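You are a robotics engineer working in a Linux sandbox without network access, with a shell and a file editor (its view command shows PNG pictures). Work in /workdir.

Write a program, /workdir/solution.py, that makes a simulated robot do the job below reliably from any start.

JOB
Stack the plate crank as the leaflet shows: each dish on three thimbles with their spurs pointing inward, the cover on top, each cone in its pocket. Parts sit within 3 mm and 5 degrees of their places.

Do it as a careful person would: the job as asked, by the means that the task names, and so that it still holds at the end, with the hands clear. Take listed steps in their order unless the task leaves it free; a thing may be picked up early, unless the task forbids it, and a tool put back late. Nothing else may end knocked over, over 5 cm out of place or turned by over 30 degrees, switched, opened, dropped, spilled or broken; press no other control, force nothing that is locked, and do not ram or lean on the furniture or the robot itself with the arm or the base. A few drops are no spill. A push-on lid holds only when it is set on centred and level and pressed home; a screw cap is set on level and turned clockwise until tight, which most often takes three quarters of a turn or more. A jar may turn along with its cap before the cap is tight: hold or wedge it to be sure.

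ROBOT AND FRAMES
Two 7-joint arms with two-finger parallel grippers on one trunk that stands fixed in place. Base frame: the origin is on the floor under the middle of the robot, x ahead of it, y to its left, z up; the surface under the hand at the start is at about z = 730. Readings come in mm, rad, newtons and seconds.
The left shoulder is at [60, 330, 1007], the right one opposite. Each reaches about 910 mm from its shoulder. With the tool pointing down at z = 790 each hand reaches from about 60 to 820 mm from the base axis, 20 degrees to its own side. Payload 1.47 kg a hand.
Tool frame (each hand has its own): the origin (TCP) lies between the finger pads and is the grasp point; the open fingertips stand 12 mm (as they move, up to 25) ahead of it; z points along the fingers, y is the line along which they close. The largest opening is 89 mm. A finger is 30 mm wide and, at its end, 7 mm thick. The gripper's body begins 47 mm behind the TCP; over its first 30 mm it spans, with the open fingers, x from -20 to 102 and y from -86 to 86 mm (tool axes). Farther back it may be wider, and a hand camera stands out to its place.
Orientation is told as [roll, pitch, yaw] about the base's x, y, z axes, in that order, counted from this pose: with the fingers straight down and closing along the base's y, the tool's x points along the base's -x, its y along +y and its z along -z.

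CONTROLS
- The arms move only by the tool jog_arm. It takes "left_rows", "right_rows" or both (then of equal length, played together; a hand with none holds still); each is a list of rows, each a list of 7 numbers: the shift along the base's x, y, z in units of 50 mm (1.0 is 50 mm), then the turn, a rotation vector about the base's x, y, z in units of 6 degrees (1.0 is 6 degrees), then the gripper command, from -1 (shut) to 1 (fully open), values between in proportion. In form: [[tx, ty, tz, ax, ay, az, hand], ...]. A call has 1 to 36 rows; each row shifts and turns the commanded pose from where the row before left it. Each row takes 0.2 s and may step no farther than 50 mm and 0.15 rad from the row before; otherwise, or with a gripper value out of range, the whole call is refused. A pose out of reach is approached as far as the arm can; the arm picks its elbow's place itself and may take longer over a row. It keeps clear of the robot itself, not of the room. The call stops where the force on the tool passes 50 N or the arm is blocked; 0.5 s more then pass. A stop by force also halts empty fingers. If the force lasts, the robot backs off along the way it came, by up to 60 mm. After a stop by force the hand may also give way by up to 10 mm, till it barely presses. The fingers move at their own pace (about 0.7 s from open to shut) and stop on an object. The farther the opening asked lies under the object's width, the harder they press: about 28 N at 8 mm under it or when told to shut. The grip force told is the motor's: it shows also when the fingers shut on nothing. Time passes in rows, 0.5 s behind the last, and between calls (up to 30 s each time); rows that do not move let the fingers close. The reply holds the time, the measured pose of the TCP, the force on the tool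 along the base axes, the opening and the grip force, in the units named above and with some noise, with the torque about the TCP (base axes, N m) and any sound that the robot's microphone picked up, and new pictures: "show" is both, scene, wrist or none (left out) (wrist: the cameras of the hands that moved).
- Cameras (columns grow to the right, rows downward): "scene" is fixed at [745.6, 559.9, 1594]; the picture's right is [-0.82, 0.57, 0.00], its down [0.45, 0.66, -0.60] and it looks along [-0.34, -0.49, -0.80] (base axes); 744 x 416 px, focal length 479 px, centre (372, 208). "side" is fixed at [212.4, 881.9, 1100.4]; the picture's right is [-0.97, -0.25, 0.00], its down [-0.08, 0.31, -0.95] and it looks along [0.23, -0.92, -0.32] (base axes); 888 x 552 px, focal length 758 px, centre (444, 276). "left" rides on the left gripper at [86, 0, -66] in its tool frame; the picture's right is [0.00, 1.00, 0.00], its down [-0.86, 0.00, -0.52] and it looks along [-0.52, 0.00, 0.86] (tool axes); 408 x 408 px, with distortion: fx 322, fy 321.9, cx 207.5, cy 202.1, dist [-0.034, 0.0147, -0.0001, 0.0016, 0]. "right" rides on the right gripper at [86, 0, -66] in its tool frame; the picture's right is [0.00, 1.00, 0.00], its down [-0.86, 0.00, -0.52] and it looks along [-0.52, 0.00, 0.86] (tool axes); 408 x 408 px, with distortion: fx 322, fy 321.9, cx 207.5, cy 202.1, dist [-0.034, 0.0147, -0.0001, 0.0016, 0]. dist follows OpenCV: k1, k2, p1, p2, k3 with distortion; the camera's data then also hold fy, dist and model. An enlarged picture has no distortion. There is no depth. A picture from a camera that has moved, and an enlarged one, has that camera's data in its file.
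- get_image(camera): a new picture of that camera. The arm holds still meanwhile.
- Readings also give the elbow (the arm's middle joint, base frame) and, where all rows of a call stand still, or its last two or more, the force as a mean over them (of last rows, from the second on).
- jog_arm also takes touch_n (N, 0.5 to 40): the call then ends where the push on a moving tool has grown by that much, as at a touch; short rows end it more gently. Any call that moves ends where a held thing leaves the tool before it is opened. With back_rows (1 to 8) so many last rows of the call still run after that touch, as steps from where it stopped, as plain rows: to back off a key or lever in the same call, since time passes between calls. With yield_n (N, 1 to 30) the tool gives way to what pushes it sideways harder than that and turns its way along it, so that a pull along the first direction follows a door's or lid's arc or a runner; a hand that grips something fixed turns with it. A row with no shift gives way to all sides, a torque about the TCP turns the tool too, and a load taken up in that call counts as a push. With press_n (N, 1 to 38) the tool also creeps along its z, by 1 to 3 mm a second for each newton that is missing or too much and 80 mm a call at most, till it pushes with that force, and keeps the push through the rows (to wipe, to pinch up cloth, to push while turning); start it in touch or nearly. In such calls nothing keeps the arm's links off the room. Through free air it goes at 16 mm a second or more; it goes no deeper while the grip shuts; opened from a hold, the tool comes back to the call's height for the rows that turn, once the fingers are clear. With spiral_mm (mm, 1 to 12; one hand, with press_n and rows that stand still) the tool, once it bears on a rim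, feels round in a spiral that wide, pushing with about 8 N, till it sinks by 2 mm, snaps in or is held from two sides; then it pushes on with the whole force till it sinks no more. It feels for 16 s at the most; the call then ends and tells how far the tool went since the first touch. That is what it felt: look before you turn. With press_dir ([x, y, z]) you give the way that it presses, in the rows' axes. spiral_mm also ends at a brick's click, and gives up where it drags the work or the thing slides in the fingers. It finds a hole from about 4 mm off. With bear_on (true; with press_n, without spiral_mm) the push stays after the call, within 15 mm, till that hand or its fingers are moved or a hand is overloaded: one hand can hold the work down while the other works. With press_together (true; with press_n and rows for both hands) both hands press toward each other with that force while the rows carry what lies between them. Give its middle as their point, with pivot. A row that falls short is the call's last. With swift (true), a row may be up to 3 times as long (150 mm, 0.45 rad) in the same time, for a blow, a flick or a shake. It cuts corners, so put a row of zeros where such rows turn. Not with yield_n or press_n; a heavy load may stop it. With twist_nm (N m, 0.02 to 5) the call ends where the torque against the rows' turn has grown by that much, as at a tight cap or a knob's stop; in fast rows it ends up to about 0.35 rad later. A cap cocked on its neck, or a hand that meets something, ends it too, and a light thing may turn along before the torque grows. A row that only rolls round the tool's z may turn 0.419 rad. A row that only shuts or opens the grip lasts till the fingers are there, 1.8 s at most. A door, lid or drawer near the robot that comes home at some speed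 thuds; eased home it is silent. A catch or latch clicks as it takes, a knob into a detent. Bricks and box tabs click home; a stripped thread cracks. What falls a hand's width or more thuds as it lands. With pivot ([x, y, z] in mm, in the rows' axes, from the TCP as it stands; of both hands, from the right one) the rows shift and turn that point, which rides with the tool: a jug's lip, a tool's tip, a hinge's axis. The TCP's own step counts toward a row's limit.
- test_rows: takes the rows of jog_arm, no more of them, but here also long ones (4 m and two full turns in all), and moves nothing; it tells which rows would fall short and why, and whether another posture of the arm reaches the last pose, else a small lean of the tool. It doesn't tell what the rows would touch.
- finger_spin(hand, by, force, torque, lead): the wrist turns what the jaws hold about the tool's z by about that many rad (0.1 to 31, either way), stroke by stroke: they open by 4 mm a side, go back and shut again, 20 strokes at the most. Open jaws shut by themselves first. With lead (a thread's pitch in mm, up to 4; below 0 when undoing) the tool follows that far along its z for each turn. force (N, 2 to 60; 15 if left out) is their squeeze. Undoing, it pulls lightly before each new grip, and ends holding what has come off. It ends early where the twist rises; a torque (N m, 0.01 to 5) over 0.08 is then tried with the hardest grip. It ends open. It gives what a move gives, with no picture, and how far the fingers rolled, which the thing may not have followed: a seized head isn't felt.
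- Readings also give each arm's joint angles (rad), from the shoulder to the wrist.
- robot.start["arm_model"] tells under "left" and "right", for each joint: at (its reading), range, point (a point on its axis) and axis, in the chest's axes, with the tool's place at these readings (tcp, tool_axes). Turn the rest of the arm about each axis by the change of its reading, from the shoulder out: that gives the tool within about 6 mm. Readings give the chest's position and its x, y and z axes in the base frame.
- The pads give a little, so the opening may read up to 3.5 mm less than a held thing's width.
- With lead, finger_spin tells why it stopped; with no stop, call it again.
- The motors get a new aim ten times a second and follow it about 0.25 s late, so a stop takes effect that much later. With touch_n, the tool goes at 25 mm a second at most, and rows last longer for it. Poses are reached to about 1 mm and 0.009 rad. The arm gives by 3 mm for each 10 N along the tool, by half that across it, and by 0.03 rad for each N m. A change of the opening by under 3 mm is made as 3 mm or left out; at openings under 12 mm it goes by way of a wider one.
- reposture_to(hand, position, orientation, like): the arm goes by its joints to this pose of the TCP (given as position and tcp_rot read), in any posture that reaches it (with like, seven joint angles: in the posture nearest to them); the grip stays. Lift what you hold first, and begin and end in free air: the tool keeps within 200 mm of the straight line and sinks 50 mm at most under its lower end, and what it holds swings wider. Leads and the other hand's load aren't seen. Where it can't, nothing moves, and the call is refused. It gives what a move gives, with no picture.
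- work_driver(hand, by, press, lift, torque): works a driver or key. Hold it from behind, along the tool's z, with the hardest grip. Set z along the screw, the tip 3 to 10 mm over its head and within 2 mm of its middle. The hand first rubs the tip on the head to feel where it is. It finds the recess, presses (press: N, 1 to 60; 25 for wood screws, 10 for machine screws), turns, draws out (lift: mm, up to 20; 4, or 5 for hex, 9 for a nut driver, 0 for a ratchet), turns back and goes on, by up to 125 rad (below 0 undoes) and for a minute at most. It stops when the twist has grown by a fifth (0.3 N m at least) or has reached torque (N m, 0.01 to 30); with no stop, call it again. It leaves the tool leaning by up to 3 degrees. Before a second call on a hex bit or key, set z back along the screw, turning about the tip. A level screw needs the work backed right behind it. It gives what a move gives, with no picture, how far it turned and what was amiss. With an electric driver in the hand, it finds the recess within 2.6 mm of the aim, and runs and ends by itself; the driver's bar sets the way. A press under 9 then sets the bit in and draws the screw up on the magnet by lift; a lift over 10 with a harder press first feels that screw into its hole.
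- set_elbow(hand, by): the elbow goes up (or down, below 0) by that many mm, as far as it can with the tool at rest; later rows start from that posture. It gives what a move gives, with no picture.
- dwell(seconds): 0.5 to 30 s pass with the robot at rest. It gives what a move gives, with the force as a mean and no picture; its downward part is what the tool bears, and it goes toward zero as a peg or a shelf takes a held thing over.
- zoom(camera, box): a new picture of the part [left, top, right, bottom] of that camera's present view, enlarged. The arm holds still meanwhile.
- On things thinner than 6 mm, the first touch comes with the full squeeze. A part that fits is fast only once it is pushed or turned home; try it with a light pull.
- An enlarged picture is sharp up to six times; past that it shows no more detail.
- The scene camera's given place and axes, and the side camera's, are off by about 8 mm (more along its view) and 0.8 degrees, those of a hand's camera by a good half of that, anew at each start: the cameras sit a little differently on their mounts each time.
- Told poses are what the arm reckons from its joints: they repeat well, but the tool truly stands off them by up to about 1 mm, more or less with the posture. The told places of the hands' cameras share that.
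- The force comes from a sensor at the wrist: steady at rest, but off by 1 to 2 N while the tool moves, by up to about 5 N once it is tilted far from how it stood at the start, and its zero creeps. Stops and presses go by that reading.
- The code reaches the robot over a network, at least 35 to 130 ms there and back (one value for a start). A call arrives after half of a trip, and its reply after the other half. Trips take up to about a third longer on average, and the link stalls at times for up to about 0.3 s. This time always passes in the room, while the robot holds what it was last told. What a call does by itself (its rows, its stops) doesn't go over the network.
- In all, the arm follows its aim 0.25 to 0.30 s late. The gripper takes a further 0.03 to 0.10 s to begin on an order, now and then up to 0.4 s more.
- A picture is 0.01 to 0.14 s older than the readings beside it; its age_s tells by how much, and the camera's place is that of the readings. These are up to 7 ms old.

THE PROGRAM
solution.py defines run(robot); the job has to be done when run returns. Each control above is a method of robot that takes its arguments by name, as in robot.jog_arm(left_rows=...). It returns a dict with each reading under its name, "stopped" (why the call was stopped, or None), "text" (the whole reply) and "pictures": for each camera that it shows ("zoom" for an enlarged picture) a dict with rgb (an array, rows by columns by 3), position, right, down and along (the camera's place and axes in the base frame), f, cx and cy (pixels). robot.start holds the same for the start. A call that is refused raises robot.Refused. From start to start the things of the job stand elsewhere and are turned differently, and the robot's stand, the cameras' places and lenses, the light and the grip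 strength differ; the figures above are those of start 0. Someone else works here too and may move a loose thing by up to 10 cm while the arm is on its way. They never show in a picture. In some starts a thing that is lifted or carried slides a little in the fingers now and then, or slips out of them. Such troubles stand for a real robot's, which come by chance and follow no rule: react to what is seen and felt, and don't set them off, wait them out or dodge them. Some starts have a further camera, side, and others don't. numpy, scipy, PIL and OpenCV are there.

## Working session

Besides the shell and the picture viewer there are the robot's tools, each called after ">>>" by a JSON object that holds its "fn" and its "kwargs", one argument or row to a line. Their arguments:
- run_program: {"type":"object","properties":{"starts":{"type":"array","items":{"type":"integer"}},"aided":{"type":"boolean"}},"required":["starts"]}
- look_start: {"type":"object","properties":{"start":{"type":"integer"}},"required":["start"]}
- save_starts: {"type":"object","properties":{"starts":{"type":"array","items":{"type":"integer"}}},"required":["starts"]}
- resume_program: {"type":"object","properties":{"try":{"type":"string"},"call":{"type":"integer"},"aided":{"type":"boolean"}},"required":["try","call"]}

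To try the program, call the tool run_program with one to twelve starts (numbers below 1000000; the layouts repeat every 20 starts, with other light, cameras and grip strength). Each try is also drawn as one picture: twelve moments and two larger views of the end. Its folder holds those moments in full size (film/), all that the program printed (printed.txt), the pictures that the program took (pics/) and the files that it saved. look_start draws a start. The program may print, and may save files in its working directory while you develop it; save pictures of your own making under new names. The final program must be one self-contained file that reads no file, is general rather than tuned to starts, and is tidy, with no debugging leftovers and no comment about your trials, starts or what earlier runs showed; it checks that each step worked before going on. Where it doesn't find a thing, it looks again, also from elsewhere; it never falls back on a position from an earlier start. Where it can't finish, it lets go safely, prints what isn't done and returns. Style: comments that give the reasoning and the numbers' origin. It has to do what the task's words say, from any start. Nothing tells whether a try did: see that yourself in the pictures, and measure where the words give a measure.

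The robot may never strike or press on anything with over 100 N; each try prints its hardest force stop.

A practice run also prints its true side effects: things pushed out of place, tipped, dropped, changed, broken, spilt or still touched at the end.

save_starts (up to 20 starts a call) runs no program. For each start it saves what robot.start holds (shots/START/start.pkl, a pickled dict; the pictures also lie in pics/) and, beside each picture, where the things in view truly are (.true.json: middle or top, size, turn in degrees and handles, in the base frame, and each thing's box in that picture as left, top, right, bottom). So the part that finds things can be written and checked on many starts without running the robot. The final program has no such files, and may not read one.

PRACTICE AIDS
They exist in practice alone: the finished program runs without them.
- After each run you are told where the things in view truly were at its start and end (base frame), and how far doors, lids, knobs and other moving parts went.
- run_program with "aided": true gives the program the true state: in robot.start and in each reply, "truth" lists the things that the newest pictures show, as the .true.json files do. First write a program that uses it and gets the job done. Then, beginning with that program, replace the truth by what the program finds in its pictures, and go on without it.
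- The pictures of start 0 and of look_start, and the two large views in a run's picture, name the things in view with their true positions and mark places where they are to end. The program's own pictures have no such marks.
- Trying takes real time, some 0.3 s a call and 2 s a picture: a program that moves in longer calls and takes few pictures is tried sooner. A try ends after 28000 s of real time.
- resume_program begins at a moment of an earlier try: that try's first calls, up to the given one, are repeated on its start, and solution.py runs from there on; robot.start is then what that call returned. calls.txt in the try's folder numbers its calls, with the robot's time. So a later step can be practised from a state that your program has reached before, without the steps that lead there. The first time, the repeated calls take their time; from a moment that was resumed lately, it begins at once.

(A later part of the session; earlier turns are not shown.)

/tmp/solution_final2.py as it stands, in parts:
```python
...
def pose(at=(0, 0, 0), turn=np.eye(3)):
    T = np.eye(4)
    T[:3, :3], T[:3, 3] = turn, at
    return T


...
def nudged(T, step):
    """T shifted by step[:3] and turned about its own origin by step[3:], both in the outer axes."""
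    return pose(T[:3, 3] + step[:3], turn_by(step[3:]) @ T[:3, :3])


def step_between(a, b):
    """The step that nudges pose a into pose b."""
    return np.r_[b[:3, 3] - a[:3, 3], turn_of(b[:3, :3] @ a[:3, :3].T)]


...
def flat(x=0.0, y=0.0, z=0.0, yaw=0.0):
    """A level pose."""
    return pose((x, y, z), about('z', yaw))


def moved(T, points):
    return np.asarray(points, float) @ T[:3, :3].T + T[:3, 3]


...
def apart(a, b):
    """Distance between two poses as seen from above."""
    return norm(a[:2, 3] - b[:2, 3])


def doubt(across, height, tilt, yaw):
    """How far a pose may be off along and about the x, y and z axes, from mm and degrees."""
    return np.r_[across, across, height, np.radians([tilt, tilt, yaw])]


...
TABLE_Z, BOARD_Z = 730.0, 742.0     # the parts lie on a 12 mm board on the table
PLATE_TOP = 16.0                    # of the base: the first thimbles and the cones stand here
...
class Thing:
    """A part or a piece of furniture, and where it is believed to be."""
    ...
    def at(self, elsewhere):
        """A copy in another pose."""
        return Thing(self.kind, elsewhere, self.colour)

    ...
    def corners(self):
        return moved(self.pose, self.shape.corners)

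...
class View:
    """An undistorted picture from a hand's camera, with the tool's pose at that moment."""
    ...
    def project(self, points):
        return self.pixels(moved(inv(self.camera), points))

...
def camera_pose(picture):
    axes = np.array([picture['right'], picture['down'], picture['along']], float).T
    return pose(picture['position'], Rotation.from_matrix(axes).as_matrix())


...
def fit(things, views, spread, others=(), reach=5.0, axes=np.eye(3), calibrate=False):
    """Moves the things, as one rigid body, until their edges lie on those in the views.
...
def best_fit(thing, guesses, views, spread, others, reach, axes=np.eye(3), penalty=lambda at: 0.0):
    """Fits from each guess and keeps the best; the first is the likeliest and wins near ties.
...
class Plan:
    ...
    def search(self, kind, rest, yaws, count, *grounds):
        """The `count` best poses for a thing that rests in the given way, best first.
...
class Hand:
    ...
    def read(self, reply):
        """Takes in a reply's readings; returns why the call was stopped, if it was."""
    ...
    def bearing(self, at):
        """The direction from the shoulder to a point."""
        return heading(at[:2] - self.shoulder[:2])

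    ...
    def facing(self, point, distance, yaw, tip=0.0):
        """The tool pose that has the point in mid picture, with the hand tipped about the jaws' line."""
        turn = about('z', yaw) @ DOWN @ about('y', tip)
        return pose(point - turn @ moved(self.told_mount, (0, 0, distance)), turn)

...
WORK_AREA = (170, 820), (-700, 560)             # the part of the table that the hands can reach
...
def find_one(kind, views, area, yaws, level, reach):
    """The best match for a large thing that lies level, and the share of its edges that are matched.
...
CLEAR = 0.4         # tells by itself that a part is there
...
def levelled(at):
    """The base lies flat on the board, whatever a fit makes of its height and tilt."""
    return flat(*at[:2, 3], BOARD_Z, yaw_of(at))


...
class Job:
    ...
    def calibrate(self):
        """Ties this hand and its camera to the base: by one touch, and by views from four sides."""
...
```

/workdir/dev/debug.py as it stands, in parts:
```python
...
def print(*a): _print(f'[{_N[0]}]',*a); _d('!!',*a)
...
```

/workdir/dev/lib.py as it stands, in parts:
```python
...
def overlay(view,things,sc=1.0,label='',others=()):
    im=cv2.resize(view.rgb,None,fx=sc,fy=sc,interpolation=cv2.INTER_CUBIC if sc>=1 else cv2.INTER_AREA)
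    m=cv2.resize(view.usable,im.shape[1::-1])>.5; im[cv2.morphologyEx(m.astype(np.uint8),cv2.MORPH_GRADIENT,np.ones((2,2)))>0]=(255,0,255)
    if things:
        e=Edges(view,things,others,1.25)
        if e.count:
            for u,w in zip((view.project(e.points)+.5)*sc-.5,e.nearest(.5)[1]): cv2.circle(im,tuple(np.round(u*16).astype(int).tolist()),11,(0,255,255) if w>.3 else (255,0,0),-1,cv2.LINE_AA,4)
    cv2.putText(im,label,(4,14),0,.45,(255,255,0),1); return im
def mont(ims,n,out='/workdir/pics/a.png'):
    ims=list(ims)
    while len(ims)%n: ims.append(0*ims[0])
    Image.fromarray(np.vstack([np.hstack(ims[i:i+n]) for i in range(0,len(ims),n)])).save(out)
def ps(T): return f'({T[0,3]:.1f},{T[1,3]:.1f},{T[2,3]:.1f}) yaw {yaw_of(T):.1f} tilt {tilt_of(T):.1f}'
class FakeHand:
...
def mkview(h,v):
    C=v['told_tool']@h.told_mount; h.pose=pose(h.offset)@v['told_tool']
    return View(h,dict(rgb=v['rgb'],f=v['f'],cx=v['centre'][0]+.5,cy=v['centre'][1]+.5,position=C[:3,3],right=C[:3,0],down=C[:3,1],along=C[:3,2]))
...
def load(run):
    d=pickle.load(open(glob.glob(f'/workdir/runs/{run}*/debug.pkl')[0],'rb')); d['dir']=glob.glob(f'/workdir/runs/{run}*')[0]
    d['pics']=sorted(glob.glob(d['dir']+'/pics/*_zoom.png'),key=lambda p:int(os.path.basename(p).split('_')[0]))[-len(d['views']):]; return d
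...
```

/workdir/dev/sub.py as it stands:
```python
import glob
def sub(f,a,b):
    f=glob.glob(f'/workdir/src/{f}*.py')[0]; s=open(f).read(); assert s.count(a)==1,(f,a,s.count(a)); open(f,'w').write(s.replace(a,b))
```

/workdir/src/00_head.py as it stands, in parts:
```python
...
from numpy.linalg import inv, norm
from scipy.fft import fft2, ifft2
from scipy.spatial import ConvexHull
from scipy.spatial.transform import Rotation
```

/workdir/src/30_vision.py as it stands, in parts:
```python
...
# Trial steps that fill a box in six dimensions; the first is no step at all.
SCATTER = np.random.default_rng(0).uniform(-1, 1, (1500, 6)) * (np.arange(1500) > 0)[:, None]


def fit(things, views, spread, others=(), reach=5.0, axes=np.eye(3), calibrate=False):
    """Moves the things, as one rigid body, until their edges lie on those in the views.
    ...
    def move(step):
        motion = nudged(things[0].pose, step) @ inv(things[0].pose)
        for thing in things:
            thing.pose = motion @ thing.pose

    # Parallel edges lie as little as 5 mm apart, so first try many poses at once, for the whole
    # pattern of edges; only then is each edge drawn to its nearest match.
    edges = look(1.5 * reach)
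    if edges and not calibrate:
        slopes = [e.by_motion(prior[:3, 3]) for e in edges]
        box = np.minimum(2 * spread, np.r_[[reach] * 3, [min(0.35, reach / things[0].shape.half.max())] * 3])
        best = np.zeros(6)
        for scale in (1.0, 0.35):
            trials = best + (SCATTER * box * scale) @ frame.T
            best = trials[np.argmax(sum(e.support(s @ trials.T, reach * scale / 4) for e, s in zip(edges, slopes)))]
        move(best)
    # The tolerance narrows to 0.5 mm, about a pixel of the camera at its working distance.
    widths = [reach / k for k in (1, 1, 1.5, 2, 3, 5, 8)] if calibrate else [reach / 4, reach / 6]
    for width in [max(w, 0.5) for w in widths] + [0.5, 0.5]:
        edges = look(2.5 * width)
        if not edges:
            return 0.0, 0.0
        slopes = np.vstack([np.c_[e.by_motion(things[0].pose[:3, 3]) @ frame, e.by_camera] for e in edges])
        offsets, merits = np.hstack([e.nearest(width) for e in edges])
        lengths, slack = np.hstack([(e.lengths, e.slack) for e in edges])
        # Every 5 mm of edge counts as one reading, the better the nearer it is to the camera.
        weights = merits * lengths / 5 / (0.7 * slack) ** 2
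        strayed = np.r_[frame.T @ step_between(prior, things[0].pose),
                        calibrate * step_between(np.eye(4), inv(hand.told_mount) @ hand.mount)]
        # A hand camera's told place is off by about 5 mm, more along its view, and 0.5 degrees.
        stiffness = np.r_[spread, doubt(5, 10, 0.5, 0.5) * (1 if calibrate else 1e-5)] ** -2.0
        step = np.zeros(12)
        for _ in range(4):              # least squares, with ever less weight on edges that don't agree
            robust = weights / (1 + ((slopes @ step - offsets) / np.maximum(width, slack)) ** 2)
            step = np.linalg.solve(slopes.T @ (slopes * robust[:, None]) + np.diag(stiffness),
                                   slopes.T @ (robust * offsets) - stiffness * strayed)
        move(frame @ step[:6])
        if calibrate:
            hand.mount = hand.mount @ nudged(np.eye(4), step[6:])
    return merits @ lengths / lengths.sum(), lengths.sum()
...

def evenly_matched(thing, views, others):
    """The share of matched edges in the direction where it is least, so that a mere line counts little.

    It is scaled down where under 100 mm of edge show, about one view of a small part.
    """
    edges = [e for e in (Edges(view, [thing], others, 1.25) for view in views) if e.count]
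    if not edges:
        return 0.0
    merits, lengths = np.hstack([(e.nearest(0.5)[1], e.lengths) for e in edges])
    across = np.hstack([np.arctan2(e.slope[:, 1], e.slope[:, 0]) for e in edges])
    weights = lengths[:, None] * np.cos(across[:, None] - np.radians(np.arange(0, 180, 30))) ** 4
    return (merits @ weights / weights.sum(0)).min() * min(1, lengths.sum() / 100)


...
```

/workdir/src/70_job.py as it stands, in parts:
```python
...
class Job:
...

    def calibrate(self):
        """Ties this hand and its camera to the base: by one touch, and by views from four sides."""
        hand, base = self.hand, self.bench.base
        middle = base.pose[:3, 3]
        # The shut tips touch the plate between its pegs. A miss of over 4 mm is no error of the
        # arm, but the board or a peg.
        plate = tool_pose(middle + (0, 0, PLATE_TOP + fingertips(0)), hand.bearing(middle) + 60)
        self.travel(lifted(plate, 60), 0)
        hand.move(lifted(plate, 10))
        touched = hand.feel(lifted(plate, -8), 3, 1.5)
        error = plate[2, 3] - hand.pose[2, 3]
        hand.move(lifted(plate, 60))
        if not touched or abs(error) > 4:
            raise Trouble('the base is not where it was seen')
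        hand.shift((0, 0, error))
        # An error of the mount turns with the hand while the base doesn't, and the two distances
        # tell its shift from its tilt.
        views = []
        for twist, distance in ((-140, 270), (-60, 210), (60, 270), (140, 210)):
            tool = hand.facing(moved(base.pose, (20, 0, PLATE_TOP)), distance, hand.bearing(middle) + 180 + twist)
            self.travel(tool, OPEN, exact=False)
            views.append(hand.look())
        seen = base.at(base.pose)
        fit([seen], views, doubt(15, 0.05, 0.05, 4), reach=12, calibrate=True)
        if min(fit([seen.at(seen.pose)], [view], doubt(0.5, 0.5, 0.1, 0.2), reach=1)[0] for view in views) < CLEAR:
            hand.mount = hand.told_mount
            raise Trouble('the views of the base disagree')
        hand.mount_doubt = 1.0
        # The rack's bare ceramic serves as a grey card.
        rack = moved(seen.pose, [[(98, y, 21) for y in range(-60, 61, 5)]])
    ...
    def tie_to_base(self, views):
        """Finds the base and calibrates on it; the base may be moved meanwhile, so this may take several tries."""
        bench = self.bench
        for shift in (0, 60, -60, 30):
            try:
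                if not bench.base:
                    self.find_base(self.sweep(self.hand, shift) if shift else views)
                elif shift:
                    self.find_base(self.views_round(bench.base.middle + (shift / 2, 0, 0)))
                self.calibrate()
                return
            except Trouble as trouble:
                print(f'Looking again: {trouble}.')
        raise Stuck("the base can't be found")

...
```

```bash
cd /workdir && cat > /tmp/off149.py <<'E'
import sys; sys.argv=['x']
exec(open('dev/lib.py').read().split("if __name__")[0])
np.set_printoptions(precision=2,suppress=True,linewidth=160)
d=pickle.load(open('runs/045_start149/debug.pkl','rb'))
L=[v for v in d['views'] if v['side']=='left']; R=[v for v in d['views'] if v['side']=='right']
told=L[0]['told_mount']
def hand():
    h=FakeHand(dict(mount=told,told_mount=told,offset=np.array([0,0,.5]))); h.mount_doubt=4; return h
def view(h,n):
    j=json.load(open(f'runs/044_start149/pics/{n:03d}_zoom.json')); j['rgb']=np.array(Image.open(f'runs/044_start149/pics/{n:03d}_zoom.png').convert('RGB'))
    h.pose=pose(h.offset)@camera_pose(j)@inv(told); return View(h,j)
ims=[]
for rnd,cal in (((114,116,118),(128,131,135,138)),((142,144,146),(155,159,162,167)),((170,172,174),(183,187,190,194))):
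    h=hand(); V=[view(h,n) for n in rnd]
    share, base = max((find_one('base', V, WORK_AREA, range(0, 360, 5), BOARD_Z + dz, 8) for dz in (0, -12, 12)), key=lambda found: found[0])
    print('found',share,ps(base.pose))
    seen=base.at(levelled(base.pose)); V=[view(h,n) for n in cal]
    print(fit([seen], V, doubt(15, 0.05, 0.05, 4), reach=12, calibrate=True),ps(seen.pose)); s=step_between(np.eye(4),inv(told)@h.mount); print(' mount',s[:3],np.degrees(s[3:]))
    print([round(fit([seen.at(seen.pose)], [v], doubt(0.5, 0.5, 0.1, 0.2), reach=1)[0],2) for v in V])
    ims+=[overlay(v,[seen],480/v.rgb.shape[0]) for v in V]
mont(ims,4)
E
python3 /tmp/off149.py
```

```text
found 0.6945991441833888 (378.7,-183.8,742.0) yaw -170.7 tilt 0.0
(np.float64(0.48153301435090856), np.float64(6312.763455474125)) (387.2,-180.1,742.0) yaw -166.6 tilt 0.1
 mount [-14.36  -9.66   0.05] [-0.03  2.47 -3.39]
[np.float64(0.71), np.float64(0.31), np.float64(0.7), np.float64(0.73)]
found 0.6402236344361426 (378.7,-184.4,741.9) yaw -170.8 tilt 0.0
(np.float64(0.4749307771777063), np.float64(6308.114374042943)) (387.1,-180.2,742.0) yaw -166.9 tilt 0.1
 mount [-13.72  -9.69  -0.05] [-0.01  2.4  -3.17]
[np.float64(0.71), np.float64(0.39), np.float64(0.7), np.float64(0.74)]
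found 0.7205263553089128 (378.8,-183.9,741.9) yaw -170.7 tilt 0.0
(np.float64(0.49422996138620295), np.float64(6266.672500500336)) (387.7,-180.8,742.0) yaw -168.2 tilt 0.1
 mount [-10.46 -10.45  -0.08] [-0.09  1.67 -2.08]
[np.float64(0.71), np.float64(0.41), np.float64(0.69), np.float64(0.74)]
```

View /workdir/pics/a.png

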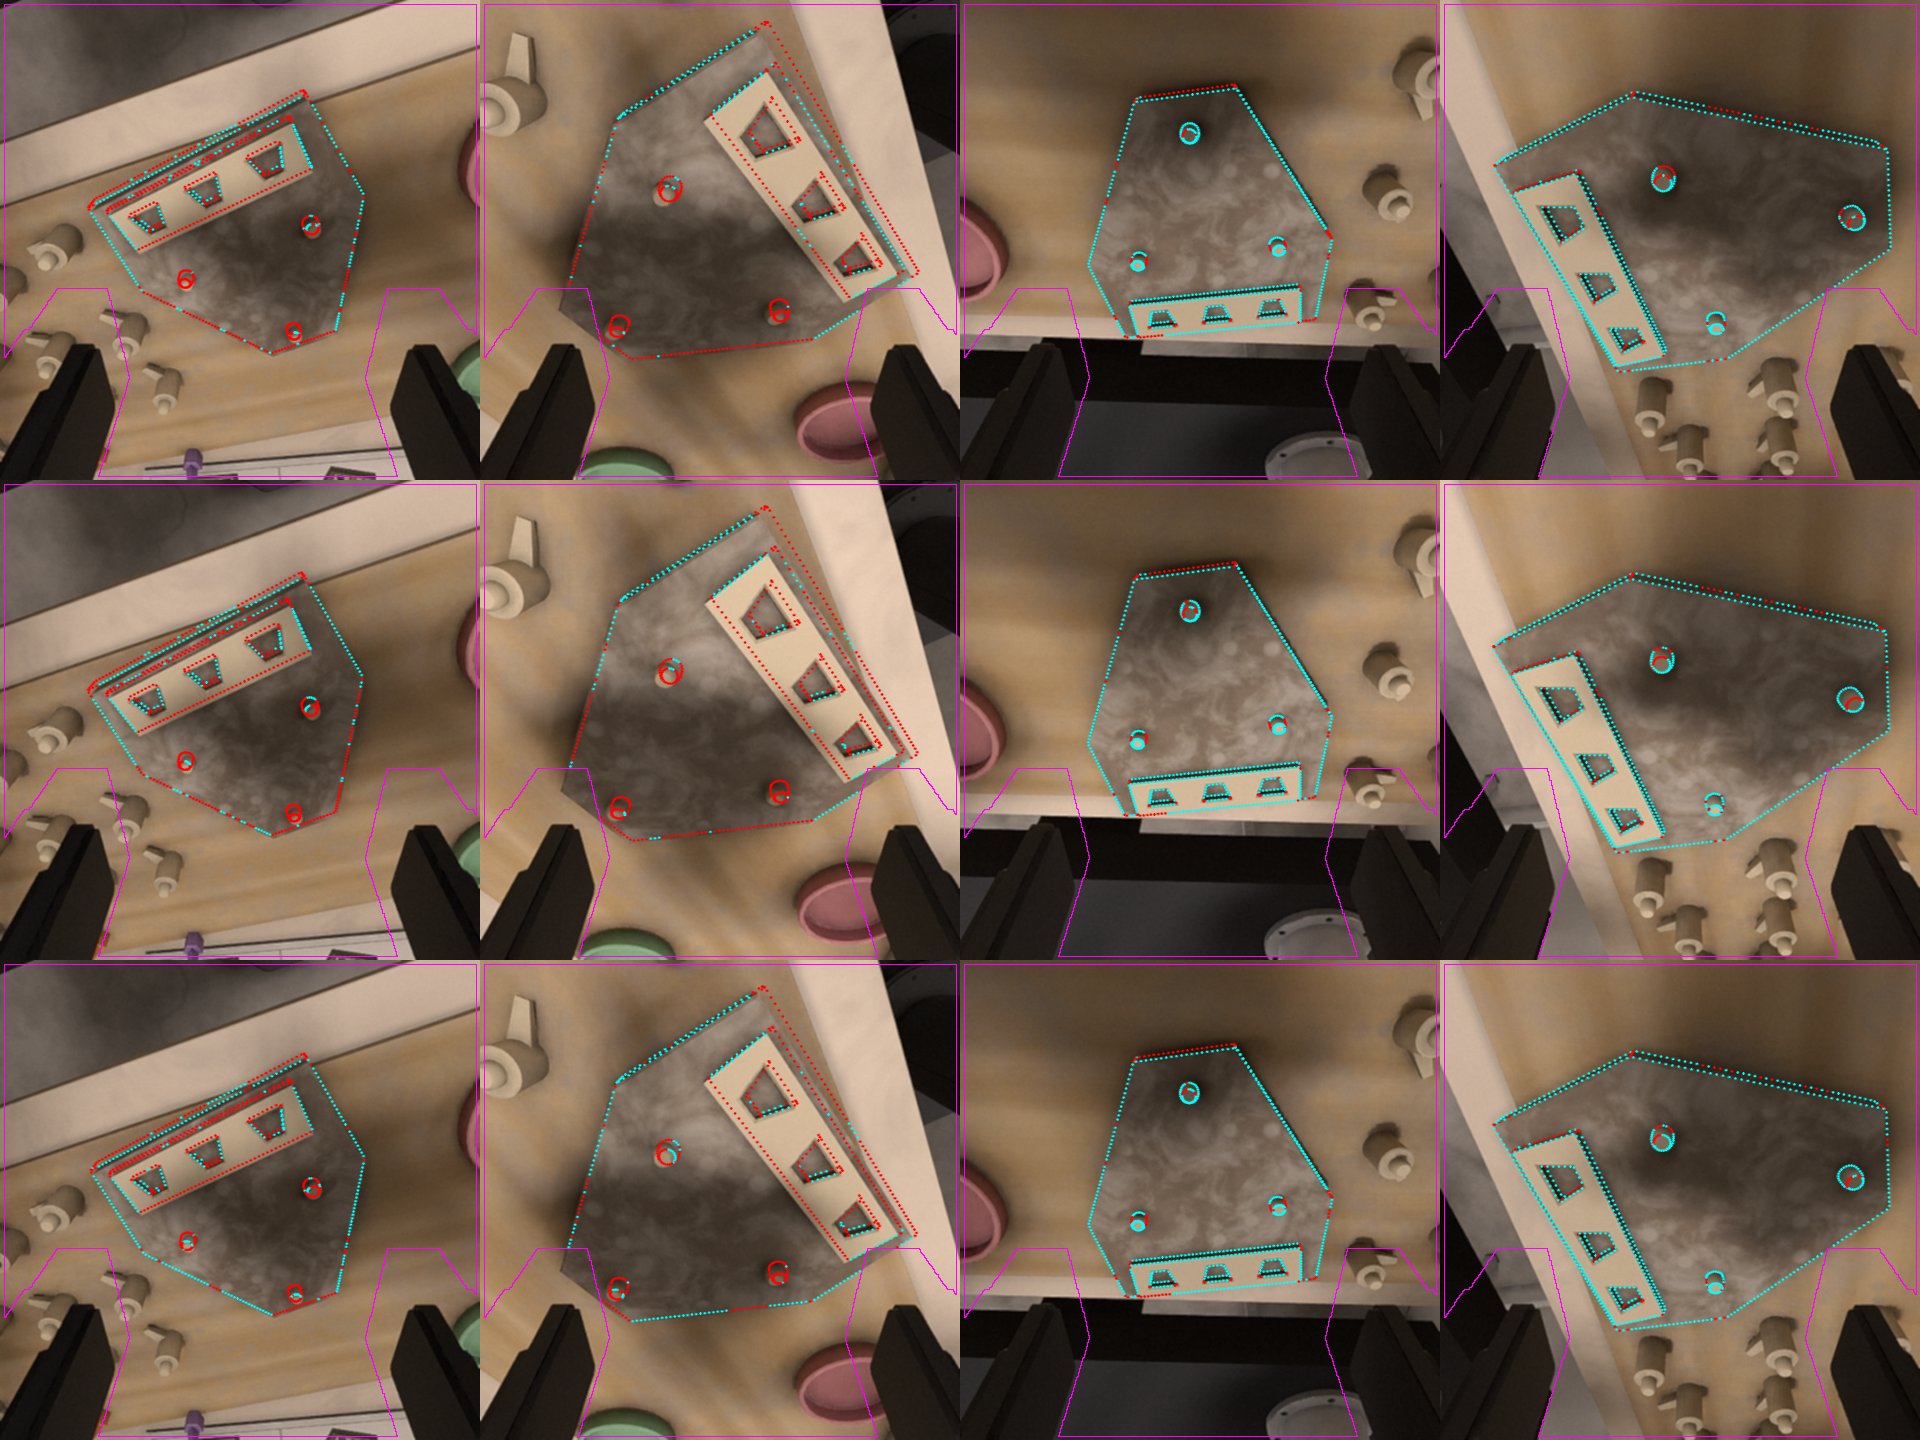

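```bash
cd /workdir && nproc && cat > /tmp/mstat.py <<'E'
import sys; sys.argv=['x']
exec(open('dev/lib.py').read().split("if __name__")[0])
np.set_printoptions(precision=1,suppress=True,linewidth=160)
out=[];seen=set()
for p in sorted(glob.glob('runs/*/debug.pkl'))[::-1]:
    run=p.split('/')[1]; s=int(run.split('start')[1])
    if s in seen: continue
    try: d=load(run)
    except Exception as e: continue
    if len(d['pics'])!=len(d['views']) or len(d['views'])<20 and s!=149: continue
    ok=False
    for side in('right','left'):
        V=[(n,v) for n,v in enumerate(d['views']) if v['side']==side]
        first=[k for k,(n,v) in enumerate(V) if not np.allclose(v['mount'],v['told_mount'])]
        if not first or first[0]<8: continue
        k=first[0]; ns=[n for n,v in V[k-4:k]]
        st=step_between(np.eye(4),inv(V[k][1]['told_mount'])@V[k][1]['mount'])
        out.append((run,side,ns,V[k][1]['mount'],st)); ok=True
    if ok: seen.add(s)
S=np.array([np.r_[o[4][:3],np.degrees(o[4][3:])] for o in out]); print(len(out),S.std(0),np.abs(S).max(0))
print([ (o[0],o[1],np.r_[o[4][:3],np.degrees(o[4][3:])]) for o in out if '149' in o[0]])
pickle.dump(out,open('/tmp/cals.pkl','wb'))
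E
python3 /tmp/mstat.py
```

```text
2
149 [2.6 2.9 5.7 0.3 0.3 0.4] [ 7.  12.1 15.   0.8  0.8  1.1]
[('045_start149', 'right', array([ 0.5, -0.6, -3.7, -0. ,  0.2, -0. ]))]
```

```bash
cd /workdir && cat > /tmp/caltest.py <<'E'
import sys; args=sys.argv[1:]; sys.argv=['x']
exec(open('dev/lib.py').read().split("if __name__")[0])
np.set_printoptions(precision=1,suppress=True,linewidth=160)
exec(open(args[0]).read())
scale=float(args[1]); step=int(args[2]); rng=np.random.default_rng(int(args[3]) if len(args)>3 else 1)
bad=0;n=0;E=[];t0=time.time();Q=[]
for run,side,ns,mount,st in pickle.load(open('/tmp/cals.pkl','rb'))[::step]:
    d=load(run)
    if run.startswith(('00','01')): continue
    txt=open(d['dir']+'/debug.txt').read()
    import re
    m=re.search(rf'calibrate v{ns[0]} base q\S+ L\S+ \((\S+),(\S+),(\S+)\) y(\S+)',txt)
    if not m: continue
    x,y,z,yaw=map(float,m.groups()); true=flat(x,y,z,yaw)
    h=FakeHand(dict(mount=mount,told_mount=mount,offset=d['views'][ns[0]]['offset'])); h.mount_doubt=4
    V=[]
    for k in ns:
        v=dict(d['views'][k]); v['rgb']=np.array(Image.open(d['pics'][k]).convert('RGB')); V.append(mkview(h,v))
    for rep in range(2):
        err=rng.normal(size=6)*np.r_[2.8,2.8,5.7,np.radians([.3,.3,.4])]*scale
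        h.told_mount=h.mount=mount@nudged(np.eye(4),err)
        seen=Thing('base',nudged(true,np.r_[rng.normal(size=2)*3.3*scale,0,0,0,rng.normal()*np.radians(.5)*scale]))
        method(seen,V)
        e=step_between(np.eye(4),inv(mount)@h.mount); e[3:]=np.degrees(e[3:]); n+=1
        q=min(fit([seen.at(seen.pose)], [view], doubt(0.5, 0.5, 0.1, 0.2), reach=1)[0] for view in V)
        if norm(e[:3])>1.5 or q<.4: bad+=1; print(run,side,'err',err[:3],'->',e,'q %.2f'%q)
        else: E.append(e); Q.append(q)
print(bad,'of',n,'rms',np.sqrt(np.mean(np.square(E),0)).round(2).tolist(),'qmin',np.min(Q),'%.1fs each'%((time.time()-t0)/n))
E
cat > /tmp/m_old.py <<'E'
def method(seen,views): fit([seen], views, doubt(15, 0.05, 0.05, 4), reach=12, calibrate=True)
E
python3 /tmp/caltest.py /tmp/m_old.py 1.5 2
```

```text
029_start3 left err [-14.9  -8.4  -4.6] -> [-10.7 -14.6  -5.   -1.2   0.7  -0.9] q 0.12
1 of 134 rms [0.13, 0.04, 0.02, 0.01, 0.03, 0.12] qmin 0.6180353341440763 0.7s each
```

```bash
cd /workdir && cat > /tmp/m_new.py <<'E'
from scipy.optimize import least_squares
def method(base, views):
    hand, start, spread = views[0].hand, base.pose, doubt(15, 0.05, 0.05, 4)
    pixels = []
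    for view in views:
        seen = base.at(start)
        for reach in (20, 6):
            fit([seen], [view], doubt(10, 8, 0.5, 2), reach=reach)
        pixels.append(view.project(seen.corners[::10]))

    def errors(sigmas):
        base.pose = nudged(start, sigmas[:6] * spread)
        hand.mount = hand.told_mount @ nudged(np.eye(4), sigmas[6:] * doubt(5, 10, 0.5, 0.5))
        return np.r_[np.ravel(np.subtract([view.project(base.corners[::10]) for view in views], pixels)) / 3, sigmas]

    errors(least_squares(errors, np.zeros(12), loss='soft_l1', diff_step=None).x)
    fit([base], views, spread, reach=3, calibrate=True)
E
(python3 /tmp/caltest.py /tmp/m_old.py 2.5 2 | tail -1) & python3 /tmp/caltest.py /tmp/m_new.py 2.5 2; wait
```

```text
30 of 134 rms [0.21, 0.09, 0.06, 0.02, 0.06, 0.19] qmin 0.6187330861155587 1.1s each
043_start133 left err [-5.5 -1.8  0.1] -> [-11.2   7.8   5.7  -0.3   0.1  -0. ] q 0.12
034_start61 right err [-11.2  10.8  32.7] -> [ 5.3 -8.7 10.8 -2.2 -1.3  1.3] q 0.21
033_start41 right err [  6.   -6.4 -38.9] -> [ 1.   0.8 -1.6  0.3 -0.  -1.6] q 0.64
031_start75 left err [ 5.5 -2.1 -9.7] -> [11.8  3.6 -0.5  1.1 -2.1  1.9] q 0.21
029_start3 left err [-24.8 -14.   -7.6] -> [-13.2 -14.8  -9.6   0.3   0.1  -0.2] q 0.08
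5 of 134 rms [0.21, 0.06, 0.02, 0.01, 0.05, 0.18] qmin 0.6184159561771625 1.6s each
```

```bash
cd /workdir && cat > /tmp/m_new.py <<'E'
from scipy.optimize import least_squares
def method(base, views):
    hand, start, spread = views[0].hand, base.pose, doubt(15, 0.05, 0.05, 4)
    guesses = [flat(x, y) @ start for x, y in itertools.product((0, -12, 12), repeat=2)]
    pixels = []
    for view in views:
        best_fit(base, guesses, [view], doubt(6, 8, 0.5, 2), (), 12)
        pixels.append(view.project(base.corners[::10]))

    def errors(sigmas):
        base.pose = nudged(start, sigmas[:6] * spread)
        hand.mount = hand.told_mount @ nudged(np.eye(4), sigmas[6:] * doubt(5, 10, 0.5, 0.5))
        return np.r_[np.ravel(np.subtract([view.project(base.corners[::10]) for view in views], pixels)) / 3, sigmas]

    errors(least_squares(errors, np.zeros(12)).x)
    fit([base], views, spread, reach=3, calibrate=True)
E
(python3 /tmp/caltest.py /tmp/m_new.py 1.5 2 5 ) & python3 /tmp/caltest.py /tmp/m_new.py 2.5 2; wait
```

```text
Still running in the background as job /tmp/bash_jobs.1000/16769366efd5 (pid 12450).
```

```bash
cat /tmp/bash_jobs.1000/16769366efd5/stdout /tmp/bash_jobs.1000/16769366efd5/stderr
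```

```text
034_start61 right err [-11.2  10.8  32.7] -> [ 0.5 -6.7 14.1 -2.9 -0.2  1.3] q 0.15
033_start41 right err [  6.   -6.4 -38.9] -> [  4.4   6.9 -16.2  -0.1   0.5  -2.5] q 0.12
029_start3 left err [-24.8 -14.   -7.6] -> [-22.2  -6.3  -4.    0.2   0.   -0.5] q 0.06
3 of 134 rms [0.22, 0.06, 0.08, 0.01, 0.06, 0.19] qmin 0.6188060293900829 6.9s each
0 of 134 rms [0.11, 0.04, 0.03, 0.01, 0.03, 0.1] qmin 0.6170112875931633 6.9s each
```

```bash
cd /workdir && cat > /tmp/m_new.py <<'E'
from scipy.optimize import least_squares
RES=[]
def method(base, views):
    hand, start = views[0].hand, base.pose
    guesses = [flat(x, y) @ start for x, y in ((0,0),(12,0),(-12,0),(0,12),(0,-12))]
    shares, pixels = [], []
    for view in views:
        shares.append(best_fit(base, guesses, [view], doubt(6, 8, 0.5, 2), (), 12))
        pixels.append(view.project(base.corners[::5]))

    def misses(sigmas):
        base.pose = nudged(start, sigmas[:6] * doubt(15, 0.05, 0.05, 4))
        hand.mount = hand.told_mount @ nudged(np.eye(4), sigmas[6:] * doubt(5, 10, 0.5, 0.5))
        return np.subtract([view.project(base.corners[::5]) for view in views], pixels)

    best = least_squares(lambda s: np.r_[misses(s).ravel()/3, s], np.zeros(12)).x
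    RES.append((norm(misses(best),axis=2).max(),min(shares),views[0].f,len(pixels[0])))
    print(np.round(RES[-1],2).tolist(), end=' ', file=sys.stderr)
E
(python3 /tmp/caltest.py /tmp/m_new.py 1 4 5 2>/tmp/e1) & python3 /tmp/caltest.py /tmp/m_new.py 2 5 2>/tmp/e2; wait; python3 - <<'E'
import re,numpy as np
for f in('/tmp/e1','/tmp/e2'):
    A=np.array([eval(x) for x in re.findall(r'\[.*?\]',open(f).read())]); print(np.sort(A[:,0])[[0,len(A)//2,-3,-2,-1]],np.sort(A[:,1])[:4],A[0])
E
```

```text
038_start107 right err [-3.5  1.3  8. ] -> [-1.5  0.4 -0.   0.1  0.4 -0. ] q 0.70
037_start104 left err [  2.8   0.9 -10.6] -> [-0.6  1.9 -0.3  0.4  0.2 -0.7] q 0.66
037_start104 left err [ 0.9 -2.6 14. ] -> [ 1.4  0.8 -0.   0.2 -0.3  0.1] q 0.67
037_start101 left err [ 3.1 -6.  20.8] -> [ 2.3  1.4  1.8  0.5 -0.5  0.6] q 0.66
029_start8 right err [ -3.5   1.9 -28. ] -> [-16.4   0.8  -4.9   0.1   3.2  -1.4] q 0.26
026_start68 right err [-7.5  3.6 -0.3] -> [-1.9  0.5 -0.1  0.1  0.4 -1.5] q 0.66
024_start59 right err [  4.2  11.9 -19.1] -> [ 3.9 -4.8 -2.9 -0.9 -0.7 -0.5] q 0.49
7 of 54 rms [0.55, 0.52, 0.11, 0.12, 0.13, 0.61] qmin 0.5886474422235745 3.6s each
0 of 68 rms [0.39, 0.32, 0.07, 0.08, 0.09, 0.25] qmin 0.6147253461910479 3.2s each
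[0.38 0.76 1.11 1.11 1.21] [0.64 0.64 0.65 0.66] [  0.41   0.68 315.4   56.  ]
[ 0.38  0.88  3.39  4.88 10.02] [0.33 0.44 0.46 0.61] [  0.47   0.68 315.4   56.  ]
```

```bash
cd /workdir && python3 - <<'E'
exec(open('dev/sub.py').read())
sub('00','from scipy.fft import fft2, ifft2\n','from scipy.fft import fft2, ifft2\nfrom scipy.optimize import least_squares\n')
sub('30','''SCATTER = np.random.default_rng(0).uniform(-1, 1, (1500, 6)) * (np.arange(1500) > 0)[:, None]
''','''SCATTER = np.random.default_rng(0).uniform(-1, 1, (1500, 6)) * (np.arange(1500) > 0)[:, None]
# A hand camera's told place is off by about 5 mm, more along its view, and 0.5 degrees.
MOUNT_ERROR = doubt(5, 10, 0.5, 0.5)
''')
sub('30','    if edges and not calibrate:\n','    if edges:\n')
sub('30','''    widths = [reach / k for k in (1, 1, 1.5, 2, 3, 5, 8)] if calibrate else [reach / 4, reach / 6]
    for width in [max(w, 0.5) for w in widths] + [0.5, 0.5]:
''','''    for width in np.maximum((reach / 4, reach / 6, 0, 0), 0.5):
''')
sub('30','''        # A hand camera's told place is off by about 5 mm, more along its view, and 0.5 degrees.
        stiffness = np.r_[spread, doubt(5, 10, 0.5, 0.5) * (1 if calibrate else 1e-5)] ** -2.0
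''','''        stiffness = np.r_[spread, MOUNT_ERROR * (1 if calibrate else 1e-5)] ** -2.0
''')
sub('30','''def evenly_matched(''','''def fit_mount(base, views):
    """Corrects the camera's mount and the base's pose together, from views on all sides of the base.

    A wrong mount displaces the base differently in each view, by more than its parallel edges lie
    apart. So it is first fitted in each view by itself, and the mount is made to explain these fits.
    Returns the least share of matched edges among them, and how many pixels they still disagree.
    """
    hand, start, spread = views[0].hand, base.pose, doubt(15, 0.05, 0.05, 4)
    # Together the guesses reach 24 mm, three times what the mount's error makes at this distance.
    guesses = [flat(x, y) @ start for x, y in itertools.product((0, -12, 12), repeat=2)]
    shares, pixels = [], []
    for view in views:
        shares.append(best_fit(base, guesses, [view], doubt(6, 8, 0.5, 2), (), 12))
        pixels.append(view.project(base.corners))

    def misses():
        return np.subtract([view.project(base.corners) for view in views], pixels)

    def errors(sigmas):
        """The corners' misses share one cause in each view, so it takes several to count as one reading."""
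        base.pose = nudged(start, sigmas[:6] * spread)
        hand.mount = hand.told_mount @ nudged(np.eye(4), sigmas[6:] * MOUNT_ERROR)
        return np.r_[misses().ravel() / 5, sigmas]

    errors(least_squares(errors, np.zeros(12)).x)
    fit([base], views, spread, reach=4, calibrate=True)
    return min(shares), norm(misses(), axis=2).max()


def evenly_matched(''')
sub('70','''        fit([seen], views, doubt(15, 0.05, 0.05, 4), reach=12, calibrate=True)
        if min(fit([seen.at(seen.pose)], [view], doubt(0.5, 0.5, 0.1, 0.2), reach=1)[0] for view in views) < CLEAR:
''','''        share, pixels = fit_mount(seen, views)
        if share < CLEAR or pixels > 3:         # twice what the arm's error of 1 mm makes
''')
sub('70','''    def calibrate(self):
        """Ties this hand and its camera to the base: by one touch, and by views from four sides."""''','''    def calibrate(self, turn):
        """Ties this hand and its camera to the base: by one touch, and by four views, turned by this much."""''')
sub('70','''        for twist, distance in ((-140, 270), (-60, 210), (60, 270), (140, 210)):
            tool = hand.facing(moved(base.pose, (20, 0, PLATE_TOP)), distance, hand.bearing(middle) + 180 + twist)
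''','''        for twist, distance in ((-140, 270), (-60, 210), (60, 270), (140, 210)):
            yaw = hand.bearing(middle) + 180 + twist + turn
            tool = hand.facing(moved(base.pose, (20, 0, PLATE_TOP)), distance, yaw)
''')
sub('70','                self.calibrate()\n','                self.calibrate(shift / 6)\n')
E
cat > /tmp/m_new.py <<'E'
def method(base, views):
    print(np.round(fit_mount(base,views),2).tolist(), end=' ', file=sys.stderr)
E
sed -i 's/print(fit(\[seen\], V, doubt(15, 0.05, 0.05, 4), reach=12, calibrate=True)/print(fit_mount(seen,V)/' /tmp/off149.py
(python3 /tmp/caltest.py /tmp/m_new.py 1 5 7 2>/tmp/e1; python3 /tmp/off149.py) & python3 /tmp/caltest.py /tmp/m_new.py 2 5 2>/tmp/e2; wait; python3 - <<'E'
import re,numpy as np
for f in('/tmp/e1','/tmp/e2'):
    A=np.array([eval(x) for x in re.findall(r'\[.*?\]',open(f).read())]); print(np.sort(A[:,1])[[0,len(A)//2,-3,-2,-1]],np.sort(A[:,0])[:4],A[0])
E
```

```text
0 of 54 rms [0.11, 0.04, 0.02, 0.01, 0.03, 0.1] qmin 0.5898072506181093 6.6s each
029_start8 right err [ -3.5   1.9 -28. ] -> [-4.2 -0.6 -1.1 -0.1  0.8 -0.6] q 0.57
1 of 54 rms [0.17, 0.06, 0.02, 0.01, 0.04, 0.15] qmin 0.5894549133922766 6.6s each
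found 0.6945991441833888 (378.7,-183.8,742.0) yaw -170.7 tilt 0.0
(np.float64(0.7219621152108642), np.float64(1.3071187049898447)) (389.6,-181.2,742.0) yaw -170.1 tilt 0.0
 mount [-3.91 -9.56 -1.16] [ 0.37  0.32 -0.48]
[np.float64(0.73), np.float64(0.74), np.float64(0.7), np.float64(0.74)]
found 0.6402236344361426 (378.7,-184.4,741.9) yaw -170.8 tilt 0.0
(np.float64(0.7226171671190799), np.float64(1.2294483772704219)) (389.3,-181.4,742.0) yaw -170.5 tilt 0.0
 mount [-3.41 -9.11 -1.19] [ 0.47  0.24 -0.14]
[np.float64(0.73), np.float64(0.75), np.float64(0.7), np.float64(0.75)]
found 0.7205263553089128 (378.8,-183.9,741.9) yaw -170.7 tilt 0.0
(np.float64(0.7123190914900014), np.float64(1.532380624100363)) (389.4,-181.6,742.0) yaw -170.7 tilt 0.0
 mount [-2.6  -9.68 -1.09] [0.31 0.03 0.04]
[np.float64(0.73), np.float64(0.75), np.float64(0.69), np.float64(0.75)]
[0.43 0.8  1.43 1.46 1.49] [0.61 0.61 0.65 0.65] [0.68 0.45]
[ 0.38  0.82  2.04  5.72 27.94] [0.33 0.46 0.61 0.64] [0.68 0.38]
```

```bash
cd /workdir && sed -i 's/for rep in range(2)/for rep in range(int(os.environ.get("REPS",2)))/; s/\[::step\]/[int(os.environ.get("OFF",0))::step]/' /tmp/caltest.py && (REPS=1 OFF=0 python3 /tmp/caltest.py /tmp/m_new.py 1.2 2 11 2>/tmp/e1) & cd /workdir; sleep 1; REPS=1 OFF=1 python3 /tmp/caltest.py /tmp/m_new.py 1.2 2 12 2>/tmp/e2; wait; python3 - <<'E'
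import re,numpy as np
A=np.array([eval(x) for f in('/tmp/e1','/tmp/e2') for x in re.findall(r'\[.*?\]',open(f).read())]); print(len(A),np.sort(A[:,1])[-8:],np.sort(A[:,0])[:4])
E
```

```text
0 of 67 rms [0.11, 0.04, 0.02, 0.01, 0.03, 0.1] qmin 0.5888239853381361 7.5s each
0 of 67 rms [0.12, 0.03, 0.03, 0.01, 0.03, 0.09] qmin 0.6181872469285876 7.5s each
134 [1.35 1.36 1.37 1.38 1.48 1.51 1.57 1.67] [0.61 0.61 0.64 0.64]
```

```bash
cd /workdir && cat > dev/ends.py <<'E'
"""last three views of each run, two runs a row"""
import sys, glob, cv2, numpy as np
T=[]
for r in sys.argv[1:]:
    for f in sorted(glob.glob(f'{r}/pics/*_zoom.png'), key=lambda f: int(f.split('/')[-1].split('_')[0]))[-3:]:
        im = cv2.resize(cv2.imread(f), (330, 330), interpolation=cv2.INTER_AREA)
        cv2.putText(im, r.split('/')[-1], (4, 16), 0, 0.5, (0, 255, 255), 1); T.append(im)
while len(T)%6: T.append(T[0]*0)
cv2.imwrite('pics/a.png', np.vstack([np.hstack(T[i:i+6]) for i in range(0,len(T),6)]))
E
python3 dev/ends.py runs/044_start14[0-8]
```

```text
(no output)
```

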